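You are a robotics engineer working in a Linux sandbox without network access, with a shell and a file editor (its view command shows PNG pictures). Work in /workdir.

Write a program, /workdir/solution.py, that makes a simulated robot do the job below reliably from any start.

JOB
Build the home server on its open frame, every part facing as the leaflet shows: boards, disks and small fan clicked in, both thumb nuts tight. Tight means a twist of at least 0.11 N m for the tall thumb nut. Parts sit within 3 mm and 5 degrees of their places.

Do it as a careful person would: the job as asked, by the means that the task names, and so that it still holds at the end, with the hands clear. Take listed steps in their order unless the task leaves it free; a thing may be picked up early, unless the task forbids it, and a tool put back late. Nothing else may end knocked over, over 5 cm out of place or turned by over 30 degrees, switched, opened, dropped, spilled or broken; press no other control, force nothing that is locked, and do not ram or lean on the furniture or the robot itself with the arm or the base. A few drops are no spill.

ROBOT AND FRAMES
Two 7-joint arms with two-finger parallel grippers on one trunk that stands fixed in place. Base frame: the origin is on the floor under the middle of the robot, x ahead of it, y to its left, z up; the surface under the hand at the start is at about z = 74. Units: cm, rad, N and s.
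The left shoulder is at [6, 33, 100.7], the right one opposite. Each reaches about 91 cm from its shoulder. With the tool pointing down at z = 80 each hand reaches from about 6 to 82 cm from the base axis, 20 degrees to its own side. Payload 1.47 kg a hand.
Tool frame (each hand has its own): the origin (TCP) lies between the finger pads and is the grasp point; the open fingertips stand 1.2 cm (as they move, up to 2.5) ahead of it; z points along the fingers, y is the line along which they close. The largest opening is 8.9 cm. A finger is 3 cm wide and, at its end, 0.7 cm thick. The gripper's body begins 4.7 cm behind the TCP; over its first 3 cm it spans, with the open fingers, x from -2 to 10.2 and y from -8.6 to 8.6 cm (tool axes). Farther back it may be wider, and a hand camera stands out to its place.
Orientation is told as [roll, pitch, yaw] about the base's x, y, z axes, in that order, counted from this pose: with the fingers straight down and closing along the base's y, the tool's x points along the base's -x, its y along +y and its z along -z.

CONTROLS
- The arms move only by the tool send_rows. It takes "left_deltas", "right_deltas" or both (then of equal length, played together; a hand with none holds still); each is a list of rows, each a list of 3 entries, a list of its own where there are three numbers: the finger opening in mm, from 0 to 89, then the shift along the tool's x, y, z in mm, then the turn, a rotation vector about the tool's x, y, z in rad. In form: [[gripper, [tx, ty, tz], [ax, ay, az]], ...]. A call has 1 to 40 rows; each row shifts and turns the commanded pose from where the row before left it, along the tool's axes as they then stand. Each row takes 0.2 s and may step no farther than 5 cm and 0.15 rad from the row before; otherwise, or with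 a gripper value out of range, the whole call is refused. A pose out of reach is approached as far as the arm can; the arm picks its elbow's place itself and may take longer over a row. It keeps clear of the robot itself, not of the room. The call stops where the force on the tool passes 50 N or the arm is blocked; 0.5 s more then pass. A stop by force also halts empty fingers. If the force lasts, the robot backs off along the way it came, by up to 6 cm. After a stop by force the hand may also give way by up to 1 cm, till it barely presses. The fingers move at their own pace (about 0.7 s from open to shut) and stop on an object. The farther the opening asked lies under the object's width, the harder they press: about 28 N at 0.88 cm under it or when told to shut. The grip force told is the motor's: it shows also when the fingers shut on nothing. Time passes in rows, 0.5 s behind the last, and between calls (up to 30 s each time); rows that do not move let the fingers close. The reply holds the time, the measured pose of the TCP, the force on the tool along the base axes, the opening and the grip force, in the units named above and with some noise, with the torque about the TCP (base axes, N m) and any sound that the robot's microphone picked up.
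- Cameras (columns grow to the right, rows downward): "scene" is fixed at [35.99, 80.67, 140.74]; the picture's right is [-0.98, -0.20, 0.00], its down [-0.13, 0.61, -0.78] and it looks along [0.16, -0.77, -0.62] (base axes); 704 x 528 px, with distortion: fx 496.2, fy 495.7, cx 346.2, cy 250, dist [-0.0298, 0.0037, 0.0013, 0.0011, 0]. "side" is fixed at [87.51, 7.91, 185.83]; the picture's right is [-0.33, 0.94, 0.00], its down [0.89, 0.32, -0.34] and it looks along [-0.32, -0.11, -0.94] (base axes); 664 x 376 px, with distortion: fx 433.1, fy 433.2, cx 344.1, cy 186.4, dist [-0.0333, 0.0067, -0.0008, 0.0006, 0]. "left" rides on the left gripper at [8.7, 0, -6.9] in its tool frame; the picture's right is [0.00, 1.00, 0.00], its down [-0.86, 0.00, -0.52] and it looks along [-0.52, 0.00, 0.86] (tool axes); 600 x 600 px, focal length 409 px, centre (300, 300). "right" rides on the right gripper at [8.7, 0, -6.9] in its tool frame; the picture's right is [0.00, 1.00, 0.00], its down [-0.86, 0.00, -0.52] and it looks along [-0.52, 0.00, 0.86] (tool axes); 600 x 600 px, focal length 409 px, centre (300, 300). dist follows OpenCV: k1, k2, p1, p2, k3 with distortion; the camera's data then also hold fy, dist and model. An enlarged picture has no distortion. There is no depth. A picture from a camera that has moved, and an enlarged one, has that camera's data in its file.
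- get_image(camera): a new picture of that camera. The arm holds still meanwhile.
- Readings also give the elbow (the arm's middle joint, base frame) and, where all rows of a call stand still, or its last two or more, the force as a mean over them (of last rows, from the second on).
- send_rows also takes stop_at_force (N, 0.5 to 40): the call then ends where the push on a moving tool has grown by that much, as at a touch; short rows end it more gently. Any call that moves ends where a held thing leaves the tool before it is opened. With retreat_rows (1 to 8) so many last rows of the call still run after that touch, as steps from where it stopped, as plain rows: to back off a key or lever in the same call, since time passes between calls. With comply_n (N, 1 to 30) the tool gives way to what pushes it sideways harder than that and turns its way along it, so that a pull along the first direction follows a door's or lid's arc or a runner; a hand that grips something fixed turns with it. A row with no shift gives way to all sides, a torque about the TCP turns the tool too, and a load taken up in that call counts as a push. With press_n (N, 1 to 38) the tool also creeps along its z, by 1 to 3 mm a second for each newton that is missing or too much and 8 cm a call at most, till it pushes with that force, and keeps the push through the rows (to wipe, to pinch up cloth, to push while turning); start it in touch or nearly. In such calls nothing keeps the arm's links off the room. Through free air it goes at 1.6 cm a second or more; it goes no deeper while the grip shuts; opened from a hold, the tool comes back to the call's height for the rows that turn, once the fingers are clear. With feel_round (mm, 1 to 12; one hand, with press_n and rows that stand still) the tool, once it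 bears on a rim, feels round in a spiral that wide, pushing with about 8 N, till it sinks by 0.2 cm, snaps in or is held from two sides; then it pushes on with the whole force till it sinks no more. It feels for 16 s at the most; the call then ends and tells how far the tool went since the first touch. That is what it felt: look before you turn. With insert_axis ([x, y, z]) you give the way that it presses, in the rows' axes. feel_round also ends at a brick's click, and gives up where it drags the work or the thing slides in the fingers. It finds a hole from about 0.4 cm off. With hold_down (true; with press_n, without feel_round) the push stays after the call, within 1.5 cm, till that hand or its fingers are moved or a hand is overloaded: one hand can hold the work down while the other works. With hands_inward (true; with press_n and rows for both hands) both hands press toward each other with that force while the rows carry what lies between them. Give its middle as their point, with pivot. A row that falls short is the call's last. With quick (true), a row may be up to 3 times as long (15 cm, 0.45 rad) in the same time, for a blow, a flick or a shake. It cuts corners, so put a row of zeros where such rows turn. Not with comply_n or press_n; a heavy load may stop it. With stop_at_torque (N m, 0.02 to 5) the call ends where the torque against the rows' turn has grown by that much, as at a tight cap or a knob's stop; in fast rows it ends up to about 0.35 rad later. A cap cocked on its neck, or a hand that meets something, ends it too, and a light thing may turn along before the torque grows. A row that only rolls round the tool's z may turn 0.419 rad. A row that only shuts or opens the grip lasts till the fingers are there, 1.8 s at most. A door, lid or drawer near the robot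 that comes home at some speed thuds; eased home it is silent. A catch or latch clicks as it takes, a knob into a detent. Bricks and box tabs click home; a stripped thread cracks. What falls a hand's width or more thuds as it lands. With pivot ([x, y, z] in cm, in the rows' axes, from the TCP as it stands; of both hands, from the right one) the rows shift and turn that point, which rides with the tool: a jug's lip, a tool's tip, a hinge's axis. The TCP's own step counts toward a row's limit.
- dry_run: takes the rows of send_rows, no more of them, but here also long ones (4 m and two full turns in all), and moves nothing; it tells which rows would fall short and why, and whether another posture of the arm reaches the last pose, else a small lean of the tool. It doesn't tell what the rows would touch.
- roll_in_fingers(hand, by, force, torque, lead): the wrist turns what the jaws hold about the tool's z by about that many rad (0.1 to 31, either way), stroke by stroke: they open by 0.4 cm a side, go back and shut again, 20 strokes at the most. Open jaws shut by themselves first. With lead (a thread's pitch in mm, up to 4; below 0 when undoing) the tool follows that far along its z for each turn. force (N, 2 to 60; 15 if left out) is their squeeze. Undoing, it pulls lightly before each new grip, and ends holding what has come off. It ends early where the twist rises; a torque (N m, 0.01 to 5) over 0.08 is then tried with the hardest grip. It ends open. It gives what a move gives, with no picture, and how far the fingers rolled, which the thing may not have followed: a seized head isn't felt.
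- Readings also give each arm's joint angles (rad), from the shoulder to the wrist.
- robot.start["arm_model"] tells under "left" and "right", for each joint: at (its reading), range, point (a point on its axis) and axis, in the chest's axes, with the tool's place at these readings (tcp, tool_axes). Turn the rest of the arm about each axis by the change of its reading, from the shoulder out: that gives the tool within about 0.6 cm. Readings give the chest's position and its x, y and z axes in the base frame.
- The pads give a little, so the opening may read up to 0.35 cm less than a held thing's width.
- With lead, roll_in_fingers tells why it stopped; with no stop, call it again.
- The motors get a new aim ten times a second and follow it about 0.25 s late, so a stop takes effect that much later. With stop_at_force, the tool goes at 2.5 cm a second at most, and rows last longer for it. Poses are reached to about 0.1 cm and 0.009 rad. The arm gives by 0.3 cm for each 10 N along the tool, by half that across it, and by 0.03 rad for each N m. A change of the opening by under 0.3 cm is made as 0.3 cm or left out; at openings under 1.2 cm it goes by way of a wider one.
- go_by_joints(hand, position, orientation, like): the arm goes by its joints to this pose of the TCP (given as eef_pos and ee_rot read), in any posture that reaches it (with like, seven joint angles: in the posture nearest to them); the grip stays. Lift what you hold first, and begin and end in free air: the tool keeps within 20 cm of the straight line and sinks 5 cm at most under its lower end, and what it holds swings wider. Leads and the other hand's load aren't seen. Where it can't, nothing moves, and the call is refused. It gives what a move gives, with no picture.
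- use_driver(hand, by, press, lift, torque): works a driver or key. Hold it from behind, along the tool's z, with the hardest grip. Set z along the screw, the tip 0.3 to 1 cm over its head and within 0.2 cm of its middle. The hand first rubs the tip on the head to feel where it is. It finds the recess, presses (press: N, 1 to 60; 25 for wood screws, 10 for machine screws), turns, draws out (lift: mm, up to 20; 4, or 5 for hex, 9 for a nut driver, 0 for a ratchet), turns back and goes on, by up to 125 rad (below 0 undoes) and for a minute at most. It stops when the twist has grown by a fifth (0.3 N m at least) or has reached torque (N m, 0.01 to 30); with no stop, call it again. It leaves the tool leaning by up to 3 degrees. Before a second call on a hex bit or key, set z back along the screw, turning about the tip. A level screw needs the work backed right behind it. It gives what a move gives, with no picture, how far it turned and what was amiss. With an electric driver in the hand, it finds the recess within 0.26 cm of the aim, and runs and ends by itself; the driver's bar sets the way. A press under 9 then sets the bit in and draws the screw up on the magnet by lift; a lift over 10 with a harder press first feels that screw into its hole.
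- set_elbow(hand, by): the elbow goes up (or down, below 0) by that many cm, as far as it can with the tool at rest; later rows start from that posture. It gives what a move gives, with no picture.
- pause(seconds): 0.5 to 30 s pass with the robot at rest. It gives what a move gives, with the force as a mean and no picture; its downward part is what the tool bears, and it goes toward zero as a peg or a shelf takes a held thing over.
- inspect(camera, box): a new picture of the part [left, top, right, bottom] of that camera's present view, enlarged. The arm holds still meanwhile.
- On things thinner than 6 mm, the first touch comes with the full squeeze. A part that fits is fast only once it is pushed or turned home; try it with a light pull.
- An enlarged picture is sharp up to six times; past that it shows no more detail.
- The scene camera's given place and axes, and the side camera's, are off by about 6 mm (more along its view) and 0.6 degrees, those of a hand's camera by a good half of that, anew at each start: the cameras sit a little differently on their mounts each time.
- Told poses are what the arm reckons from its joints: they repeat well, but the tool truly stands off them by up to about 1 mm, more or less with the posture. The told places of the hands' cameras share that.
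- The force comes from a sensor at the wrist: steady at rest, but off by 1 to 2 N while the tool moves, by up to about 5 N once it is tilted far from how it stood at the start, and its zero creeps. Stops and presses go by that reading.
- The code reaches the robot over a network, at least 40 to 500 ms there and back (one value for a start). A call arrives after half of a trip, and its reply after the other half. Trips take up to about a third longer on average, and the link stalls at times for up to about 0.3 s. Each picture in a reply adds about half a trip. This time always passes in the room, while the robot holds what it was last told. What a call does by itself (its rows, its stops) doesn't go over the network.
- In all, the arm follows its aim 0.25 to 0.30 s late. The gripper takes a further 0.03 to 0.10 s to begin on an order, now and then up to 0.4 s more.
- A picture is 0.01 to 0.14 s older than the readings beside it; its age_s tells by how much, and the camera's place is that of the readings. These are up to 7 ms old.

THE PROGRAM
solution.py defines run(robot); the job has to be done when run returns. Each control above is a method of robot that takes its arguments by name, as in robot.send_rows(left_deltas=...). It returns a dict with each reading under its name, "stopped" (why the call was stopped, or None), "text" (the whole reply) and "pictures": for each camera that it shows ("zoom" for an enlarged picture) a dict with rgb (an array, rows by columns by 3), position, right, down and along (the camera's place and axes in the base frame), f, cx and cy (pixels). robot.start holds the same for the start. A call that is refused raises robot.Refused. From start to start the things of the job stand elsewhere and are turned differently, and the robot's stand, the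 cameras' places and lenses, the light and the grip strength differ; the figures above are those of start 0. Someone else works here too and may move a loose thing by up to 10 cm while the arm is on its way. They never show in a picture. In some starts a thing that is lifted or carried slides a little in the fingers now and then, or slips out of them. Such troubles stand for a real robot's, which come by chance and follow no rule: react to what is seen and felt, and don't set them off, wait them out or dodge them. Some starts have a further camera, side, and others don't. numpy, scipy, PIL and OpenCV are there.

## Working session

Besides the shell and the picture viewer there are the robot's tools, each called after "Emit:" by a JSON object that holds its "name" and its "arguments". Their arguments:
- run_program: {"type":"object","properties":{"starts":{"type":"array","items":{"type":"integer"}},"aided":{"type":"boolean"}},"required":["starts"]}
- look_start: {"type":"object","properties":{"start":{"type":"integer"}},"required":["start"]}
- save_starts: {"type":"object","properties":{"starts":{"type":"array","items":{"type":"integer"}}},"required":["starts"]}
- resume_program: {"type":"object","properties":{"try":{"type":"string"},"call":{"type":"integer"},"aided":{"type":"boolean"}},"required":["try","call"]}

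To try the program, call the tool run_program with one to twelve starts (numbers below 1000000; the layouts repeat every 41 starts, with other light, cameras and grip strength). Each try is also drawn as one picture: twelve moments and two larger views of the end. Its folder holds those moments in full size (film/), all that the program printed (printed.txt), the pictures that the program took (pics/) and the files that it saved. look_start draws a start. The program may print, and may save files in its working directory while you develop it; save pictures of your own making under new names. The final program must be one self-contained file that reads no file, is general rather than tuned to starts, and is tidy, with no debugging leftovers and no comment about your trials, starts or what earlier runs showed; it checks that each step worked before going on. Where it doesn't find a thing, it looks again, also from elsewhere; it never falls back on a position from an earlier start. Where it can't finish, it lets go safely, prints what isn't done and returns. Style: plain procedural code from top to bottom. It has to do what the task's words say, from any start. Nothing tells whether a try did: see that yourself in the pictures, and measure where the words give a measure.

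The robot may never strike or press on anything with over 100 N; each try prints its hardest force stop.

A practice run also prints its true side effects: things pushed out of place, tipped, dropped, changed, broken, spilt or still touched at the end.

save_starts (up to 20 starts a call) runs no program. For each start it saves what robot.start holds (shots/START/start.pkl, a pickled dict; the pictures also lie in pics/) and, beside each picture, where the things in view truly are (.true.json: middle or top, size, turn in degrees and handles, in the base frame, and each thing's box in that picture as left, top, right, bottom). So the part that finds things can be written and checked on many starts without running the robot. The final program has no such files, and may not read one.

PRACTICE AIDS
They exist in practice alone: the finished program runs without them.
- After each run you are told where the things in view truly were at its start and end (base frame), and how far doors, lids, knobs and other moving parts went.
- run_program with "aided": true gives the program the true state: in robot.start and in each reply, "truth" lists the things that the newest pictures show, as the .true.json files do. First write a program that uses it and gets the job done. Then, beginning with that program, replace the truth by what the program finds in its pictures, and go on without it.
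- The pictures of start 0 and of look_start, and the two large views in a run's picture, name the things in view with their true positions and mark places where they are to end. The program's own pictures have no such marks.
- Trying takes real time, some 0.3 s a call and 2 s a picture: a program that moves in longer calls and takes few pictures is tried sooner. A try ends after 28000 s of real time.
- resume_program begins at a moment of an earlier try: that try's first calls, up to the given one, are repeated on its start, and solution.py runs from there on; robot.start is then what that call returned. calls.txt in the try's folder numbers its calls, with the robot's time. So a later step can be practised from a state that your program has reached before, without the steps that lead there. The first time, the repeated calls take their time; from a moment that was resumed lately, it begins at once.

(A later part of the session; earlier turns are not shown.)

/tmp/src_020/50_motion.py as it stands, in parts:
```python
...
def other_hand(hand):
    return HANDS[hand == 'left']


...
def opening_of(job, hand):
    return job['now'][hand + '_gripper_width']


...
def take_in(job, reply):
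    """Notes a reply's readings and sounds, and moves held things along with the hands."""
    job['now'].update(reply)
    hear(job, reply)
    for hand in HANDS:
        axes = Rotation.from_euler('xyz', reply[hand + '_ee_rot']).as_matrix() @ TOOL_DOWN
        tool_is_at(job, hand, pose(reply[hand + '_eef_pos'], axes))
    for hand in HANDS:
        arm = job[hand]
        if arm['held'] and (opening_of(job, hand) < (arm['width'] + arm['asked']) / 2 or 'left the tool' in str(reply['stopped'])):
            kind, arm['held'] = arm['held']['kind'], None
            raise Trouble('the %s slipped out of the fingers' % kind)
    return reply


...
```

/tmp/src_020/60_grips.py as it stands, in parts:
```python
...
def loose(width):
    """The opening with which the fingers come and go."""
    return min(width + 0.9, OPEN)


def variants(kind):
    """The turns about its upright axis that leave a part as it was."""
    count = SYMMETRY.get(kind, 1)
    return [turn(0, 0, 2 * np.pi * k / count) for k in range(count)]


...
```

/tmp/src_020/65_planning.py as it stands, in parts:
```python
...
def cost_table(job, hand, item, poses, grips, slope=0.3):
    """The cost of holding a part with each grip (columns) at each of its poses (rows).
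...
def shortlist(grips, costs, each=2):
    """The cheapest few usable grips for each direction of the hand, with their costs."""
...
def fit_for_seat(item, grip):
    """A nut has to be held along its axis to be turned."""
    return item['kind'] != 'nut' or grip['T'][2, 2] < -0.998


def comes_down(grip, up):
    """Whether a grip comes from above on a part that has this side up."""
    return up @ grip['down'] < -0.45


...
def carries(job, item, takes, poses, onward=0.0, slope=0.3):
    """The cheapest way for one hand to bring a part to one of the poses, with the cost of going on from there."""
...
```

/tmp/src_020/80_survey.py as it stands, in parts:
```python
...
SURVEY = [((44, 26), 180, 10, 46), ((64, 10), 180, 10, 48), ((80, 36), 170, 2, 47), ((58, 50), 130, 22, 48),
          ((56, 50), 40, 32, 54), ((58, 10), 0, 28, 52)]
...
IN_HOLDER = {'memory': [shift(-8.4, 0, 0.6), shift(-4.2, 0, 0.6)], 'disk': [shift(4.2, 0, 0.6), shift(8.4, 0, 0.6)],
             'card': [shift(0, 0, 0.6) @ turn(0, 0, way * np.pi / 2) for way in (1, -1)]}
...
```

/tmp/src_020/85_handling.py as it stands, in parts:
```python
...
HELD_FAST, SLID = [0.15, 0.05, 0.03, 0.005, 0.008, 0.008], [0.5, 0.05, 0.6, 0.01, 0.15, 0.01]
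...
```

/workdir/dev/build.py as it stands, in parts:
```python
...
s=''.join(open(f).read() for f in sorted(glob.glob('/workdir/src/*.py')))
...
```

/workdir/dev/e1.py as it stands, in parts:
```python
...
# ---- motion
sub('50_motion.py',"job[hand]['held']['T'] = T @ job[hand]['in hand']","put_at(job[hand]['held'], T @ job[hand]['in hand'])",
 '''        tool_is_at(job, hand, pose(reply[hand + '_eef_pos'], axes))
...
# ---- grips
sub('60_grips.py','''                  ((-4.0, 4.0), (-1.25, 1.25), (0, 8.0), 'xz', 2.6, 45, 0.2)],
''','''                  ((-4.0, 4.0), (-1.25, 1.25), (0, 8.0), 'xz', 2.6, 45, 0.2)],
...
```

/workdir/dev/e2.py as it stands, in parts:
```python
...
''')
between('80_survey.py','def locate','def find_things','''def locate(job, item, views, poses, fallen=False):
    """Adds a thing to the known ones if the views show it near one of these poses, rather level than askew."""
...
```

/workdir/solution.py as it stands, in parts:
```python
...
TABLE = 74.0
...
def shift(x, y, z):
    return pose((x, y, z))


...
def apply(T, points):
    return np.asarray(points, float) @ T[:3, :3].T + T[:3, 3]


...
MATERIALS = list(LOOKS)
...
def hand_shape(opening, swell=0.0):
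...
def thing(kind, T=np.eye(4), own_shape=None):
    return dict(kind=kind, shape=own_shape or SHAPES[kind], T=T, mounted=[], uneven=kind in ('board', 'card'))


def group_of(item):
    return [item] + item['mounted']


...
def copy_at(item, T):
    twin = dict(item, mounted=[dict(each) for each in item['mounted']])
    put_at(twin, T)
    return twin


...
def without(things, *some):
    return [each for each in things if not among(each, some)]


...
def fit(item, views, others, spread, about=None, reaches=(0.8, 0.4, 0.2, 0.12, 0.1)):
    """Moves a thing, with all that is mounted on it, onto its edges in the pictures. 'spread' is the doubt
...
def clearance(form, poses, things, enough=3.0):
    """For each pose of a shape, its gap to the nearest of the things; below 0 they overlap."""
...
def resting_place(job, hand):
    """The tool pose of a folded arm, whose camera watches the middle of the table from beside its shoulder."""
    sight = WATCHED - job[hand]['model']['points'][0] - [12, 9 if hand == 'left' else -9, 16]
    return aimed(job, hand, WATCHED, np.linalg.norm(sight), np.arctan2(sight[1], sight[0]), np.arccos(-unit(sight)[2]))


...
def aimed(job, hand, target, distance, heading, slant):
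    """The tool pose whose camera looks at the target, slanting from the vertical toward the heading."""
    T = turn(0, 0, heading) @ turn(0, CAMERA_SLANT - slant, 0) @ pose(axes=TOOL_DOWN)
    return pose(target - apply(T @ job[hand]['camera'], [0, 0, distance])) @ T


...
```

```bash
cd /workdir && cat src/10_geometry.py src/30_fit.py src/35_search.py src/40_kinematics.py | grep -v '#D$'
```

```text
import itertools

import cv2
import numpy as np
from scipy.spatial.transform import Rotation

# ---------------------------------------------------------------- geometry
# Lengths are in cm. A pose is a 4 x 4 matrix.

TABLE = 74.0
UP = np.array([0.0, 0.0, 1.0])


def unit(v):
    return v / np.maximum(np.linalg.norm(v, axis=-1, keepdims=True), 1e-9)


def pose(position=(0, 0, 0), axes=None):
    T = np.eye(4)
    T[:3, 3] = position
    if axes is not None:
        T[:3, :3] = axes
    return T


def shift(x, y, z):
    return pose((x, y, z))


def turn(x, y, z):
    """The pose that only turns, by this rotation vector."""
    return pose(axes=cv2.Rodrigues(np.array([x, y, z], float))[0])


def inverse(T):
    return np.linalg.inv(T)


def apply(T, points):
    return np.asarray(points, float) @ T[:3, :3].T + T[:3, 3]


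def rotation_vector(T):
    return Rotation.from_matrix(T[:3, :3]).as_rotvec()


def difference(A, B):
    """Distance and angle between two poses."""
    cosine = (np.sum(A[:3, :3] * B[:3, :3]) - 1) / 2
    return np.linalg.norm(A[:3, 3] - B[:3, 3]), np.arccos(np.clip(cosine, -1, 1))


def blend(A, B, share):
    step = turn(*share * rotation_vector(inverse(A) @ B))
    return pose(A[:3, 3] + share * (B[:3, 3] - A[:3, 3]), (A @ step)[:3, :3])


def raised(T, height):
    return shift(0, 0, height) @ T


def backed(T, distance):
    """Tool poses drawn back upward, square to the line along which the fingers close."""
    closing, T = T[..., :3, 1], T.copy()
    T[..., :3, 3] += distance * unit(UP - closing[..., 2:] * closing)
    return T


def wrapped(angle):
    return (angle + np.pi) % (2 * np.pi) - np.pi


# ---------------------------------------------------------------- fitting a shape to a picture's edges

def project(view, points):
    """Pixel columns and rows, and depth, of points in the base frame."""
    local = apply(inverse(view['T']), points)
    depth = np.maximum(local[..., 2], 0.5)
    return local[..., :2] / depth[..., None] * view['f'] + view['centre'], depth


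def slab_hits(origin, rays, low, high):
    """Where rays enter and leave boxes, for each axis."""
    safe = np.where(np.abs(rays) < 1e-9, 1e-9, rays)[:, None]
    a, b = (low - origin) / safe, (high - origin) / safe
    return np.minimum(a, b), np.maximum(a, b)


def cast(origin, rays, things):
    """Distance, material and owner (index, -1 for the table) of what each ray meets first."""
    distance = np.where(rays[:, 2] < -1e-3, (TABLE - origin[2]) / np.minimum(rays[:, 2], -1e-3), 1e3)
    material = np.where(distance < 200, 0, UNKNOWN)
    owner = np.full(len(rays), -1)
    for index, item in enumerate(things):
        form, start = item['shape'], apply(inverse(item['T']), origin)
        local = rays @ item['T'][:3, :3]
        enter, leave = slab_hits(start, local, form['middle'] - form['half'], form['middle'] + form['half'])
        near = np.flatnonzero(enter.max(2)[:, 0] < leave.min(2)[:, 0])
        if not len(near):
            continue
        local = local[near]
        enter, leave = slab_hits(start, local, form['low'], form['high'])
        enter, leave = enter.max(2), leave.min(2)
        for k in np.flatnonzero(form['round']):
            offset = start[:2] - (form['low'][k, :2] + form['high'][k, :2]) / 2
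            radius = (form['high'][k, 0] - form['low'][k, 0]) / 2
            square = np.maximum(np.sum(local[:, :2] ** 2, 1), 1e-9)
            closest = -(local[:, :2] @ offset) / square
            chord = closest ** 2 - (offset @ offset - radius ** 2) / square
            chord = np.where(chord > 0, np.sqrt(np.abs(chord)), -1.0)
            enter[:, k] = np.maximum(enter[:, k], closest - chord)
            leave[:, k] = np.minimum(leave[:, k], closest + chord)
        enter = np.where((enter < leave) & (enter > 1.5), enter, np.inf)
        first = enter.argmin(1)
        reach = enter[np.arange(len(near)), first]
        nearer = reach < distance[near]
        near = near[nearer]
        distance[near], material[near], owner[near] = reach[nearer], form['material'][first[nearer]], index
    return distance, material, owner


def outline(view, item, others):
    """The points of a thing where the picture should show a change of colour."""
    T, samples, eye = item['T'], item['shape']['edges'], view['T'][:3, 3]
    rays = unit(samples[:, :3] - apply(inverse(T), eye))
    first, second = np.sum(rays * samples[:, 6:9], 1), np.sum(rays * samples[:, 9:12], 1)
    keep = (first * second <= 0) & (np.abs(np.sum(rays * samples[:, 3:6], 1)) < 0.97)
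    samples, rays = samples[keep], rays[keep]
    out = unit(np.cross(samples[:, 3:6], rays))
    out *= np.where(np.sum(out * (samples[:, 6:9] + samples[:, 9:12]), 1) < 0, -1, 1)[:, None]
    points, out = apply(T, samples[:, :3] + samples[:, 12:13] * out), out @ T[:3, :3].T
    pixels, depth = project(view, points)
    keep = np.all((pixels > 6) & (pixels < np.array(view['log'].shape[1::-1]) - 6), 1) & (depth > 2)
    samples, points, out, pixels, depth = samples[keep], points[keep], out[keep], pixels[keep], depth[keep]
    beside = out * (np.maximum(1.5 * depth / view['f'], 0.05) + 0.45 * samples[:, 12] * samples[:, 6:9].any(1))[:, None]
    things = [item] + without(others, item) + view['hands']
    inner = cast(eye, unit(points - beside - eye), things)
    outer = cast(eye, unit(points + beside - eye), things)
    distance, own = np.linalg.norm(points - eye, axis=1), item['shape']['material'][samples[:, 13].astype(int)]
    keep = ((inner[2] == 0) & (inner[1] == own) & (inner[0] > distance - 1.0) & (outer[1] != own)
            & (outer[0] > distance - 0.5) & (outer[1] != UNKNOWN))
    ray = unit(points - eye)
    across = (project(view, points + 0.01 * out)[0] - pixels) / 0.01
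    tangent = unit(project(view, points + 0.01 * np.cross(out, ray))[0] - pixels)
    normal = tangent[:, ::-1] * [1, -1]
    scale = np.sum(across * normal, 1)
    found = dict(points=points, out=out, pixels=pixels, normal=normal * np.sign(scale)[:, None], scale=np.abs(scale),
                 inside=own, outside=outer[1], samples=samples)
    return {key: value[keep] for key, value in found.items()}


def opponent(log_colour):
    """Two colour differences, and brightness at a low weight, as shading changes it most."""
    red, green, blue = np.moveaxis(log_colour, -1, 0)
    return np.stack([(red - green) * 0.71, (red + green - 2 * blue) * 0.41, (red + green + blue) * 0.17], -1)


def find_edges(view, line, reach):
    """Offsets (cm, outward) and strengths of the fitting colour changes near each outline point."""
    step = np.maximum(reach * line['scale'] / 12, 0.7)
    blur = float(np.round(0.6 * np.median(step), 1))
    image = cv2.GaussianBlur(view['log'], (0, 0), blur) if blur > 0.5 else view['log']
    offsets = np.arange(-14, 15) * step[:, None]
    profile = 0
    for aside in (-2, -1, 0, 1, 2):
        base = line['pixels'] - 0.5 + aside * np.minimum(step, 1.5)[:, None] * line['normal'][:, ::-1] * [1, -1]
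        where = (base[:, None] + offsets[..., None] * line['normal'][:, None]).astype(np.float32)
        profile = profile + cv2.remap(image, where, None, cv2.INTER_LINEAR, borderMode=cv2.BORDER_REPLICATE) / 5
    change = opponent(profile[:, :-2] - profile[:, 2:])
    expected = unit(COLOURS[line['inside']] - COLOURS[line['outside']])
    size = np.linalg.norm(change, axis=2)
    agreement = np.sum(change * expected[:, None], 2) / np.maximum(size, 1e-6)
    shiny = (line['inside'] >= METAL) | (line['outside'] >= METAL)
    gate = np.where(shiny[:, None], 0.8, np.clip((agreement - 0.1) / 0.6, 0, 1))
    level = np.linalg.norm(np.exp(profile[:, :-2] / 2) - np.exp(profile[:, 2:] / 2), axis=2)
    before, peak, after = level[:, :-2], level[:, 1:-1], level[:, 2:]
    between = np.clip((before - after) / np.minimum(2 * (before - 2 * peak + after), -1e-6), -0.5, 0.5)
    strength = (size * gate)[:, 1:-1] * (peak >= before) * (peak > after)
    strength = strength ** 2 / (strength ** 2 + (0.03 + 0.4 * strength.max(1, keepdims=True)) ** 2)
    return (offsets[:, 2:-2] + between * step[:, None]) / line['scale'][:, None], strength ** 2


def pose_change(step, about):
    """The small motion (shift, rotation vector) in the axes of the pose 'about', as a base-frame pose."""
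    return about @ pose(step[:3], turn(*step[3:])[:3, :3]) @ inverse(about)


def motion_rows(line, about):
    """How each outline point moves outward under a small motion in the axes of 'about'."""
    lever = np.cross(line['points'] - about[:3, 3], line['out'])
    return np.hstack([line['out'] @ about[:3, :3], lever @ about[:3, :3]])


def solve_edges(rows, offsets, strengths, grain, reach, spread, so_far):
    """The motion that brings most outline points onto edges, held back by what is known already."""
    step, prior = np.zeros(rows.shape[1]), 1 / np.square(spread)
    for width in reach * np.array([0.6, 0.45, 0.35, 0.25, 0.2, 0.15]):
        width = np.hypot(width, grain)
        weights = strengths * np.exp(-0.5 * ((offsets - (rows @ step)[:, None]) / width[:, None]) ** 2)
        weights /= (weights.sum(1, keepdims=True) + 0.05) * 6 * width[:, None] ** 2
        information = (rows.T * weights.sum(1)) @ rows + np.diag(prior)
        step = np.linalg.solve(information, rows.T @ (weights * offsets).sum(1) - prior * so_far)
    return step


def fit(item, views, others, spread, about=None, reaches=(0.8, 0.4, 0.2, 0.12, 0.1)):
    """Moves a thing, with all that is mounted on it, onto its edges in the pictures. 'spread' is the doubt
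    about its pose along and about the axes of 'about'. Returns the share of its outline that was found."""
    about = pose(middle_of(item)) if about is None else about
    so_far, group = np.zeros(6), group_of(item)
    others = without(others, *group) + group
    for reach in reaches:
        lines = [(view, outline(view, each, others)) for view in views for each in group]
        lines = [(view, line) for view, line in lines if len(line['points']) >= 4]
        item['seen'] = sum(len(line['points']) for _, line in lines)
        if item['seen'] < 12:
            return 0.0
        offsets, strengths = [np.vstack(part) for part in zip(*[find_edges(view, line, reach) for view, line in lines])]
        rows = np.vstack([motion_rows(line, about) for _, line in lines])
        grain = np.concatenate([0.6 / line['scale'] + 0.008 for _, line in lines])
        step = solve_edges(rows, offsets, strengths, grain, reach, spread, so_far)
        so_far += step
        put_at(item, pose_change(step, about) @ item['T'])
    close = np.abs(offsets - (rows @ step)[:, None]) < 2 * grain[:, None] + 0.02
    return float(np.mean((strengths * close).max(1) > 0.12))



# ---------------------------------------------------------------- searching pictures for a thing

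CELL = 0.3
SHRINK = 2


def rays_through(view, pixels):
    return unit(np.c_[(pixels - view['centre']) / view['f'], np.ones(len(pixels))]) @ view['T'][:3, :3].T


def study(view, things):
    """Adds to a wide view how much each pixel looks like each material, and what known things explain."""
    size = len(view['log']) // SHRINK
    colour = opponent(cv2.resize(view['log'], (size, size), interpolation=cv2.INTER_AREA))
    table = TABLE_LOOK
    for width in ([0.12, 0.16, 0.4], [0.06, 0.08, 0.3]):
        similar = colour[np.all(np.abs(colour - table) < width, 2)]
        table = np.median(similar, 0) if len(similar) > 300 else table
    away = (colour[:, :, None] - table.astype(np.float32) - COLOURS) / COLOUR_SPREADS
    view['likeness'] = np.exp(-0.25 * np.sum(away ** 2, 3) ** 1.3).transpose(2, 0, 1).copy()
    view['likeness'][MATERIALS.index('paper')] = 1 - view['likeness'][0]
    view['depth'], view['explained'] = np.full((size, size), 300, np.float32), np.zeros((size, size), np.float32)
    for item in view['hands'] + things:
        explain(view, item)


def discount_room(view, table):
    """What a view shows beyond the table's edges (front, right, left) counts as explained."""
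    pixels = (np.indices(view['depth'].shape)[::-1].reshape(2, -1).T + 0.5) * SHRINK
    eye, rays = view['T'][:3, 3], rays_through(view, pixels)
    x, y, _ = (eye + rays * cast(eye, rays, [])[0][:, None]).T
    view['explained'][inside_edges(table, x, y).reshape(view['depth'].shape) < 0.4] = 1


def inside_edges(table, x, y):
    front, right, left = table
    return np.minimum(x - front, np.minimum(y - right, left - y))


def pixels_of(view, item):
    """Rows, columns, depths and materials of the pixels that would show a thing."""
    pixels = project(view, apply(item['T'], corners(item['shape'])))[0] / SHRINK
    (left, top), (right, bottom) = np.clip([pixels.min(0), pixels.max(0) + 1], 0, len(view['depth'])).astype(int)
    rows, columns = np.mgrid[top:bottom, left:right].reshape(2, -1)
    depth, material, owner = cast(view['T'][:3, 3], rays_through(view, (np.c_[columns, rows] + 0.5) * SHRINK),
                                  group_of(item))
    shown = (owner >= 0) & (depth < view['depth'][rows, columns] + 0.3)
    return rows[shown], columns[shown], depth[shown], material[shown]


def explain(view, item):
    rows, columns, depth, material = pixels_of(view, item)
    view['depth'][rows, columns] = depth
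    for index in set(material) - {UNKNOWN}:
        mask = np.zeros_like(view['depth'])
        mask[rows[material == index], columns[material == index]] = 1
        fitting = cv2.dilate(mask, np.ones((5, 5))) * np.minimum(2 * view['likeness'][index], 1)
        view['explained'] = np.maximum(view['explained'], cv2.dilate(fitting, np.ones((3, 3))))


def evidence(views, area, height, material):
    """A map of how much the views speak for this material (None: for nothing new) at this height."""
    points = np.float32(np.dstack(np.meshgrid(*area, [height], indexing='ij')))
    total, count, free = 0, 0.4, 0
    for view in views:
        local = cv2.transform(points, inverse(view['T'])[:3])
        where = (local[..., :2] * (view['f'] / np.maximum(local[..., 2:], 1)) + np.float32(view['centre'])) / SHRINK - 0.5
        depth, explained, likeness = [cv2.remap(layer, where, None, cv2.INTER_LINEAR) for layer in
                                      (view['depth'], view['explained'], view['likeness'][material or 0])]
        seen = depth > np.sqrt(np.einsum('ijk,ijk->ij', local, local)) - 1.0
        total, count = total + seen * (1 - 0.9 * explained) * likeness, count + seen * (1 - 0.6 * explained)
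        free = np.maximum(free, np.where(seen, np.maximum(likeness, explained), 0.3))
    return np.float32(free if material is None else total / count)


def stencil(item):
    """A thing seen from straight above, as weighted masks for each height and material and for its rim."""
    reach = int(np.linalg.norm(apply(item['T'], corners(item['shape']))[:, :2], axis=1).max() / CELL) + 5
    cells = np.mgrid[-reach:reach + 1, -reach:reach + 1].reshape(2, -1).T * CELL
    eye = np.array([0, 0, 5000.0])
    depth, material, owner = [part.reshape(2 * reach + 1, -1) for part in
                              cast(eye, unit(np.c_[cells, np.full(len(cells), TABLE)] - eye), group_of(item))]
    inside = owner >= 0
    tops = np.where(inside, eye[2] - depth, 0).astype(np.float32)
    spacing = 1.5
    rim = (cv2.dilate(inside.astype(np.uint8), np.ones((7, 7))) > cv2.dilate(inside.astype(np.uint8), np.ones((3, 3))))
    groups = [(int(index), inside & (material == index), tops) for index in set(material[inside]) - {UNKNOWN}]
    shares = np.array([mask.sum() ** 0.3 for _, mask, _ in groups])
    groups.append((None, rim, cv2.dilate(tops, np.ones((7, 7)))))
    layers = []
    for (index, mask, heights), share in zip(groups, [*0.65 * shares / shares.sum(), 0.35]):
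        levels = np.round((heights - tops.max()) / spacing)
        for level in set(levels[mask]):
            part = mask & (levels == level)
            layers.append((heights[part].mean(), index, np.float32(part * share / mask.sum())))
    return layers


def guesses(views, area, item, rest, yaws=None):
    """The three likeliest poses of a thing that rests like this, with their scores, found by turning and
    sliding its stencil."""
    layers = stencil(copy_at(item, rest))
    maps = [evidence(views, area, height, material) for height, material, _ in layers]
    size = len(layers[0][2])
    if yaws is None:
        yaws = np.arange(0, 360 // SYMMETRY.get(item['kind'], 1) if rest[2, 2] > 0.99 else 360, 6 if size > 60 else 10)
    scores = []
    for yaw in yaws:
        spin = cv2.getRotationMatrix2D((size // 2, size // 2), float(yaw), 1)
        scores.append(sum(cv2.filter2D(each, -1, cv2.warpAffine(mask, spin, (size, size)), borderType=cv2.BORDER_CONSTANT)
                          for each, (_, _, mask) in zip(maps, layers)))
    scores, found = np.array(scores), []
    for _ in range(3):
        index, row, column = np.unravel_index(scores.argmax(), scores.shape)
        found.append((scores.max(), shift(area[0][row], area[1][column], 0) @ turn(0, 0, np.radians(yaws[index])) @ rest))
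        alike = np.abs(wrapped(np.radians(yaws - yaws[index]))) < 0.6
        scores[alike, max(row - 6, 0):row + 7, max(column - 6, 0):column + 7] = 0
    return found


def strange_places(views, area, things):
    """Places on or beside the known things where the views show something that is none of them."""
    strange = [dict(view, likeness=1 - view['likeness'][[0, MATERIALS.index('pink')]].max(0, keepdims=True)) for view in views]
    odds = np.max([cv2.GaussianBlur(evidence(strange, area, TABLE + height, 0), (0, 0), 3) for height in range(1, 10)], 0)
    near, found = np.zeros(odds.shape, np.uint8), []
    for each in things:
        cells = (corners_of(each)[:, 1::-1] - [area[1][0], area[0][0]]) / CELL
        cv2.fillConvexPoly(near, cv2.convexHull(np.int32(cells)), int(each['kind'] != 'leaflet'))
    odds = (odds - 0.6 * cv2.GaussianBlur(odds, (0, 0), 12)) * cv2.dilate(near, np.ones((13, 13)))
    for _ in range(5):
        row, column = np.unravel_index(odds.argmax(), odds.shape)
        odds[max(row - 8, 0):row + 9, max(column - 8, 0):column + 9] = 0
        found.append(shift(area[0][row], area[1][column], 0))
    return found


def settled(item, T, things):
    """The pose straight under or over T in which a thing is as low as the table and the known things allow."""
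    lowest = raised(T, TABLE - corners_of(copy_at(item, T))[:, 2].min())
    poses = [raised(lowest, height) for height in np.arange(0, 10, 0.5)]
    return poses[np.argmax(clearance(item['shape'], poses, things) > -0.5)]


def tumbled(item, T, things, angle):
    """Poses in which a thing may rest at the place of T, turned from it at random by about this angle."""
    about = pose(middle_of(copy_at(item, T)))
    return [settled(item, about @ turn(*spin) @ inverse(about) @ T, things) for spin in np.random.normal(0, angle, (20, 3))]


def agreement(item, views):
    """How well the colours that a thing would show at its pose agree with the views (0 to 1)."""
    sums, counts = np.zeros(len(MATERIALS)), np.zeros(len(MATERIALS))
    for view in views:
        rows, columns, _, material = pixels_of(view, item)
        likeness = view['likeness'][material, rows, columns] * (1 - 0.7 * view['explained'][rows, columns])
        sums += np.bincount(material, likeness, len(MATERIALS))
        counts += np.bincount(material, minlength=len(MATERIALS))
    sums, counts = sums[:UNKNOWN], counts[:UNKNOWN]
    return float(np.sum(sums / (counts + 3) * counts ** 0.3) / max(np.sum(counts ** 0.3), 1))


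def resting(kind, R=None, level=TABLE):
    """The pose of a thing that is turned by R and rests on this level, with its middle over the origin."""
    T = np.eye(4) if R is None else R
    points = apply(T, corners(SHAPES[kind]))
    return shift(*-apply(T, SHAPES[kind]['middle'])[:2], level - points[:, 2].min()) @ T


def is_possible(item, things):
    """Whether a thing at its pose is clear of the table and of the others, within what a fit may be off."""
    same = [each for each in things if each['kind'] == item['kind']]
    return (corners_of(item)[:, 2].min() > TABLE - 0.7 and clearance(item['shape'], item['T'], same)[0] > -0.25
            and (item['kind'] in ('frame', 'holder') or clearance(item['shape'], item['T'], things)[0] > -0.8))


def best_match(item, poses, views, things, spread):
    """The score (0 to 1) and the pose of the best fit of a thing, beginning from each of these rough poses."""
    found = [(0.0, item['T'])]
    for T in poses:
        twin = copy_at(item, T)
        share = fit(twin, views, things, spread, reaches=(1.6, 1.0, 0.6, 0.4) if spread[2] > 0.3 else (0.8, 0.5, 0.35))
        if is_possible(twin, things):
            found.append((np.sqrt(share * agreement(twin, views)), twin['T']))
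    return max(found, key=lambda each: each[0])


def look_alikes(item, T):
    """The poses in which a thing fills about the same box as at T."""
    half, middle = item['shape']['half'], item['shape']['middle']
    return [T @ shift(*middle) @ pose(axes=R) @ shift(*-middle) for R in Rotation.create_group('O').as_matrix()
            if np.abs(np.abs(R) @ half - half).max() < 0.3]


# ---------------------------------------------------------------- the arms' kinematics

TOOL_DOWN = np.diag([-1.0, 1.0, -1.0])
EASY_POSTURE = np.array([0.0, 0.0, 0.0, 1.9, 0.0, 1.2, 0.0])
JOINT_MARGIN = 0.16


def arm_model(reading, hand):
    told = reading['arm_model'][hand]
    chest = pose(reading['chest position'], np.array(reading['chest axes']).T)
    axes = unit(np.array(told['axis']) @ chest[:3, :3].T)
    tool = pose(told['tcp'], Rotation.from_matrix(np.array(told['tool_axes']).T).as_matrix())
    return dict(at=np.array(told['at']), limits=np.array(told['range']).T + [[JOINT_MARGIN], [-JOINT_MARGIN]],
                points=apply(chest, told['point']), axes=axes, tool=chest @ tool,
                skews=np.array([np.cross(np.eye(3), axis) for axis in axes]))


def forward(model, joints):
    """Tool poses, and points on and directions of the joints' axes, for rows of joint angles."""
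    T = np.tile(np.eye(4), (len(joints), 1, 1))
    link, points, axes = T.copy(), [], []
    for angle, point, axis, skew in zip((joints - model['at']).T, model['points'], model['axes'], model['skews']):
        points.append(T[:, :3, :3] @ point + T[:, :3, 3])
        axes.append(T[:, :3, :3] @ axis)
        angle = angle[:, None, None]
        link[:, :3, :3] = np.eye(3) + np.sin(angle) * skew + (1 - np.cos(angle)) * (skew @ skew)
        link[:, :3, 3] = point - link[:, :3, :3] @ point
        T = T @ link
    return T @ model['tool'], np.stack(points, 1), np.stack(axes, 1)


def wall_gaps(model, points):
    """The room that the elbow and the wrist have to spare from the walls, for rows of points on the joints' axes."""
    right, left = model['walls']
    return (np.minimum(points[:, 3:5, 1] - right, left - points[:, 3:5, 1]) - [12.5, 9.0]).min(1)


def postures(model, goals, start=None):
    """Elbow-up joint angles for tool poses, and whether they reach them, clear of the walls and with the
    wrist not bent back."""
    goals = np.asarray(goals)
    low, high = model['limits']
    if start is None:
        wrist = goals[:, :3, 3] - 18 * goals[:, :3, 2] - model['points'][0]
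        joints = np.tile(EASY_POSTURE, (len(goals), 1))
        joints[:, 0] = np.arctan2(wrist[:, 1], wrist[:, 0]) * model['axes'][0, 2]
    else:
        joints = np.broadcast_to(start, (len(goals), 7)).copy()
    for count in range(24):
        T, points, axes = forward(model, joints)
        twist = Rotation.from_matrix(goals[:, :3, :3] @ T[:, :3, :3].transpose(0, 2, 1)).as_rotvec()
        if count == 0 and start is None:
            joints[:, 6] = wrapped(np.sum(twist * axes[:, 6], 1))
            continue
        error = np.hstack([goals[:, :3, 3] - T[:, :3, 3], 25 * twist])
        jacobian = np.concatenate([np.cross(axes, T[:, None, :3, 3] - points), 25 * axes], 2)
        free = count < 8 and start is None
        if not free:
            pull = np.einsum('nji,ni->nj', jacobian, error)
            jacobian *= ~((joints <= low) & (pull < 0) | (joints >= high) & (pull > 0))[..., None]
        ease = -joints * [0, 0, 0.4, 0, 0.2, 0, 0] * (count < 16)
        square = jacobian.transpose(0, 2, 1) @ jacobian + (1.0 + 0.5 * np.sum(error ** 2, 1))[:, None, None] * np.eye(6)
        rest = error - np.einsum('nji,nj->ni', jacobian, ease)
        joints += ease + (jacobian @ np.linalg.solve(square, rest[..., None]))[..., 0]
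        joints = np.c_[np.clip(joints, low, high)[:, :6], wrapped(joints[:, 6])] if free else np.clip(joints, low, high)
    return joints, (np.linalg.norm(error, axis=1) < 0.1) & (joints[:, 5] > -0.1) & (wall_gaps(model, points) > 0)


def strain(joints):
    """A cost for postures with the elbow nearly straight or folded, or the wrist near its limits."""
    over = np.maximum([1.1 - joints[:, 3], joints[:, 3] - 2.4, 0.5 - joints[:, 5], np.abs(joints[:, 6]) - 2.7], 0)
    return np.where(joints[:, 3] > 0.5, [2, 6, 4, 4] @ over ** 2, np.inf)
```

```bash
cd /workdir && awk 'length>125{print FILENAME": "FNR": "length}' solution.py | wc -l; awk 'length>130{print FNR": "$0}' solution.py; sed -n 1,12p solution.py; cat dev/build.py | head -40
```

```text
13
802:         if arm['held'] and (opening_of(job, hand) < (arm['width'] + arm['asked']) / 2 or 'left the tool' in str(reply['stopped'])):
1284:     costs = (cost_table(job, giver, item, poses, [giving], 2) + cost_table(job, other_hand(giver), item, poses, [taking], 2))[:, 0]
1610:     tries = [(fit(copy_at(item, item['T']), [view, *side_views], others, np.divide(HELD_FAST, 3), here, (0.1,)) + 0.06, item['T'])]
import itertools

import cv2
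import numpy as np
from scipy.spatial.transform import Rotation

# ---------------------------------------------------------------- geometry
# Lengths are in cm. A pose is a 4 x 4 matrix.

TABLE = 74.0
UP = np.array([0.0, 0.0, 1.0])

#!/usr/bin/env python3
# usage: build.py [tail files | checkpoint.pkl ...]  -> /workdir/solution.py ; no arguments: the final program
import glob,sys,base64,zlib
s=''.join(open(f).read() for f in sorted(glob.glob('/workdir/src/*.py')))
if len(sys.argv)==1: s=''.join(l for l in s.splitlines(True) if not l.rstrip().endswith('#D'))
else: s+='\n\n'+open('/workdir/dev/spy.py').read()
for f in sys.argv[1:]:
    if f.endswith('.pkl'): s+='\nSAVED=%r\n'%base64.b64encode(zlib.compress(open(f,'rb').read()))
    elif f!='dev': s+='\n\n'+open(f).read()
open('/workdir/solution.py','w').write(s); compile(s,'solution.py','exec'); print(len(s.splitlines()),'lines')
```

```bash
cd /workdir && python3 - <<'E'
def sub(f,a,b):
    p='/workdir/src/'+f; s=open(p).read(); assert s.count(a)==1,(f,a,s.count(a)); open(p,'w').write(s.replace(a,b))
sub('10_geometry.py','import itertools\n','''"""Builds the home server on its open frame.

The hand cameras survey the table, and each thing is found by fitting its shape to the pictures. The parts are then
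fitted in the leaflet's order: gripped (anew, if they lie the wrong way), lined up over their seats by sight, lowered
in by feel, and pressed till they click or turned till they are tight. After a mishap all things are found anew.
"""
import itertools
''')
sub('50_motion.py','''        arm = job[hand]
        if arm['held'] and (opening_of(job, hand) < (arm['width'] + arm['asked']) / 2 or 'left the tool' in str(reply['stopped'])):
''','''        arm, lost = job[hand], 'left the tool' in str(reply['stopped'])
        if arm['held'] and (lost or opening_of(job, hand) < (arm['width'] + arm['asked']) / 2):
''')
sub('65_planning.py','''    costs = (cost_table(job, giver, item, poses, [giving], 2) + cost_table(job, other_hand(giver), item, poses, [taking], 2))[:, 0]
''','''    costs = sum(cost_table(job, hand, item, poses, [grip], 2)[:, 0]
                for hand, grip in [(giver, giving), (other_hand(giver), taking)])
''')
sub('85_handling.py','''    tries = [(fit(copy_at(item, item['T']), [view, *side_views], others, np.divide(HELD_FAST, 3), here, (0.1,)) + 0.06, item['T'])]
''','''    share = fit(copy_at(item, item['T']), [view, *side_views], others, np.divide(HELD_FAST, 3), here, (0.1,))
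    tries = [(share + 0.06, item['T'])]
''')
E
python3 dev/build.py && awk 'length>125{print FNR": "length": "$0}' solution.py
```

```text
2077 lines
571: 127:     strange = [dict(view, likeness=1 - view['likeness'][[0, MATERIALS.index('pink')]].max(0, keepdims=True)) for view in views]
1125: 128:         return [dict(grip, T=spin @ grip['T'], down=apply(spin, grip['down'])) for grip in found for spin in variants(kind)[:6]]
1153: 128:     apart = np.linalg.norm((np.array([poses[:, :3, 3], wrists]) - resting_place(job, other_hand(hand))[:3, 3])[..., :2], axis=2)
1278: 130:         few, costs = shortlist(grips, np.where([comes_down(grip, up) for grip in grips], table.min(0, initial=np.inf), np.inf), 1)
1303: 127:             there = [thing('hand', taking['T'] @ shift(0, 0, -back), hand_shape(loose(taking['width']))) for back in (0, 3, 7)]
1309: 127:             gap = clearance(hand_shape(loose(giving['width'])), [giving['T'], giving['T'] @ shift(0, 0, -3)], there, 2.0).min()
1329: 126:     way = carries(job, item, {hand: shortlist(grips, np.where([fit_for_seat(item, grip) for grip in grips], costs, np.inf), 8)
1435: 129:         poses = np.array([aimed(job, hand, (x, side * y, TABLE), distance, side * np.radians(heading) + aside, np.radians(slant))
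1492: 127:     return rough + [holder['T'] @ T for holder in job['things'] if holder['kind'] == 'holder' for T in IN_HOLDER.get(kind, [])]
1758: 126:     share = fit(twin, [view], without(job['things'], *group_of(frame)), [0.3] * 3 + [1e-5] * 3, reaches=(0.6, 0.3, 0.15, 0.1))
```

```bash
cd /workdir && python3 - <<'E'
def sub(f,a,b):
    p='/workdir/src/'+f; s=open(p).read(); assert s.count(a)==1,(f,a,s.count(a)); open(p,'w').write(s.replace(a,b))
sub('35_search.py','''    strange = [dict(view, likeness=1 - view['likeness'][[0, MATERIALS.index('pink')]].max(0, keepdims=True)) for view in views]
''','''    usual = [0, MATERIALS.index('pink')]
    strange = [dict(view, likeness=1 - view['likeness'][usual].max(0, keepdims=True)) for view in views]
''')
sub('60_grips.py','''        return [dict(grip, T=spin @ grip['T'], down=apply(spin, grip['down'])) for grip in found for spin in variants(kind)[:6]]
''','''        return [dict(grip, T=spin @ grip['T'], down=apply(spin, grip['down']))
                for grip in found for spin in variants(kind)[:6]]
''')
sub('60_grips.py','''    apart = np.linalg.norm((np.array([poses[:, :3, 3], wrists]) - resting_place(job, other_hand(hand))[:3, 3])[..., :2], axis=2)
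    costs += np.where(apart.min(0) > 18, (np.maximum(32 - apart.min(0), 0) / 6) ** 2, np.inf)
''','''    parked = resting_place(job, other_hand(hand))[:2, 3]
    apart = np.linalg.norm(np.array([poses[:, :2, 3], wrists[:, :2]]) - parked, axis=2).min(0)
    costs += np.where(apart > 18, (np.maximum(32 - apart, 0) / 6) ** 2, np.inf)
''')
sub('65_planning.py','''        few, costs = shortlist(grips, np.where([comes_down(grip, up) for grip in grips], table.min(0, initial=np.inf), np.inf), 1)
''','''        costs = np.where([comes_down(grip, up) for grip in grips], table.min(0, initial=np.inf), np.inf)
        few, costs = shortlist(grips, costs, 1)
''')
sub('65_planning.py','''            there = [thing('hand', taking['T'] @ shift(0, 0, -back), hand_shape(loose(taking['width']))) for back in (0, 3, 7)]
''','''            form = hand_shape(loose(taking['width']))
            there = [thing('hand', taking['T'] @ shift(0, 0, -back), form) for back in (0, 3, 7)]
''')
sub('65_planning.py','''            gap = clearance(hand_shape(loose(giving['width'])), [giving['T'], giving['T'] @ shift(0, 0, -3)], there, 2.0).min()
''','''            path = [giving['T'], giving['T'] @ shift(0, 0, -3)]
            gap = clearance(hand_shape(loose(giving['width'])), path, there, 2.0).min()
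''')
sub('65_planning.py','''    way = carries(job, item, {hand: shortlist(grips, np.where([fit_for_seat(item, grip) for grip in grips], costs, np.inf), 8)
                              for hand, (grips, costs) in takes.items()}, goals)
''','''    direct = {hand: shortlist(grips, np.where([fit_for_seat(item, grip) for grip in grips], costs, np.inf), 8)
              for hand, (grips, costs) in takes.items()}
    way = carries(job, item, direct, goals)
''')
sub('80_survey.py','''        poses = np.array([aimed(job, hand, (x, side * y, TABLE), distance, side * np.radians(heading) + aside, np.radians(slant))
                          for (x, y), heading, slant, distance in SURVEY])
''','''        poses = np.array([aimed(job, hand, (x, side * y, TABLE), distance, side * np.radians(heading) + aside,
                                np.radians(slant)) for (x, y), heading, slant, distance in SURVEY])
''')
sub('80_survey.py','''    return rough + [holder['T'] @ T for holder in job['things'] if holder['kind'] == 'holder' for T in IN_HOLDER.get(kind, [])]
''','''    holders = [each for each in job['things'] if each['kind'] == 'holder']
    return rough + [holder['T'] @ T for holder in holders for T in IN_HOLDER.get(kind, [])]
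''')
sub('87_fitting.py','''    share = fit(twin, [view], without(job['things'], *group_of(frame)), [0.3] * 3 + [1e-5] * 3, reaches=(0.6, 0.3, 0.15, 0.1))
''','''    others = without(job['things'], *group_of(frame))
    share = fit(twin, [view], others, [0.3] * 3 + [1e-5] * 3, reaches=(0.6, 0.3, 0.15, 0.1))
''')
E
python3 dev/build.py dev/x2.py && (time timeout 560 python3 dev/f1.py 24 2>&1 | tail -4 | cut -c1-200); python3 dev/build.py; awk 'length>125{print FNR": "length": "$0}' solution.py
```

```text
2185 lines
450 578 SEATED large fan 1.0 99 (0.00 0.00 0.00 | 0.0 0.0 -0.0)
left: []
2086 lines
real	0m27.177s
user	0m26.914s
sys	0m0.320s
```

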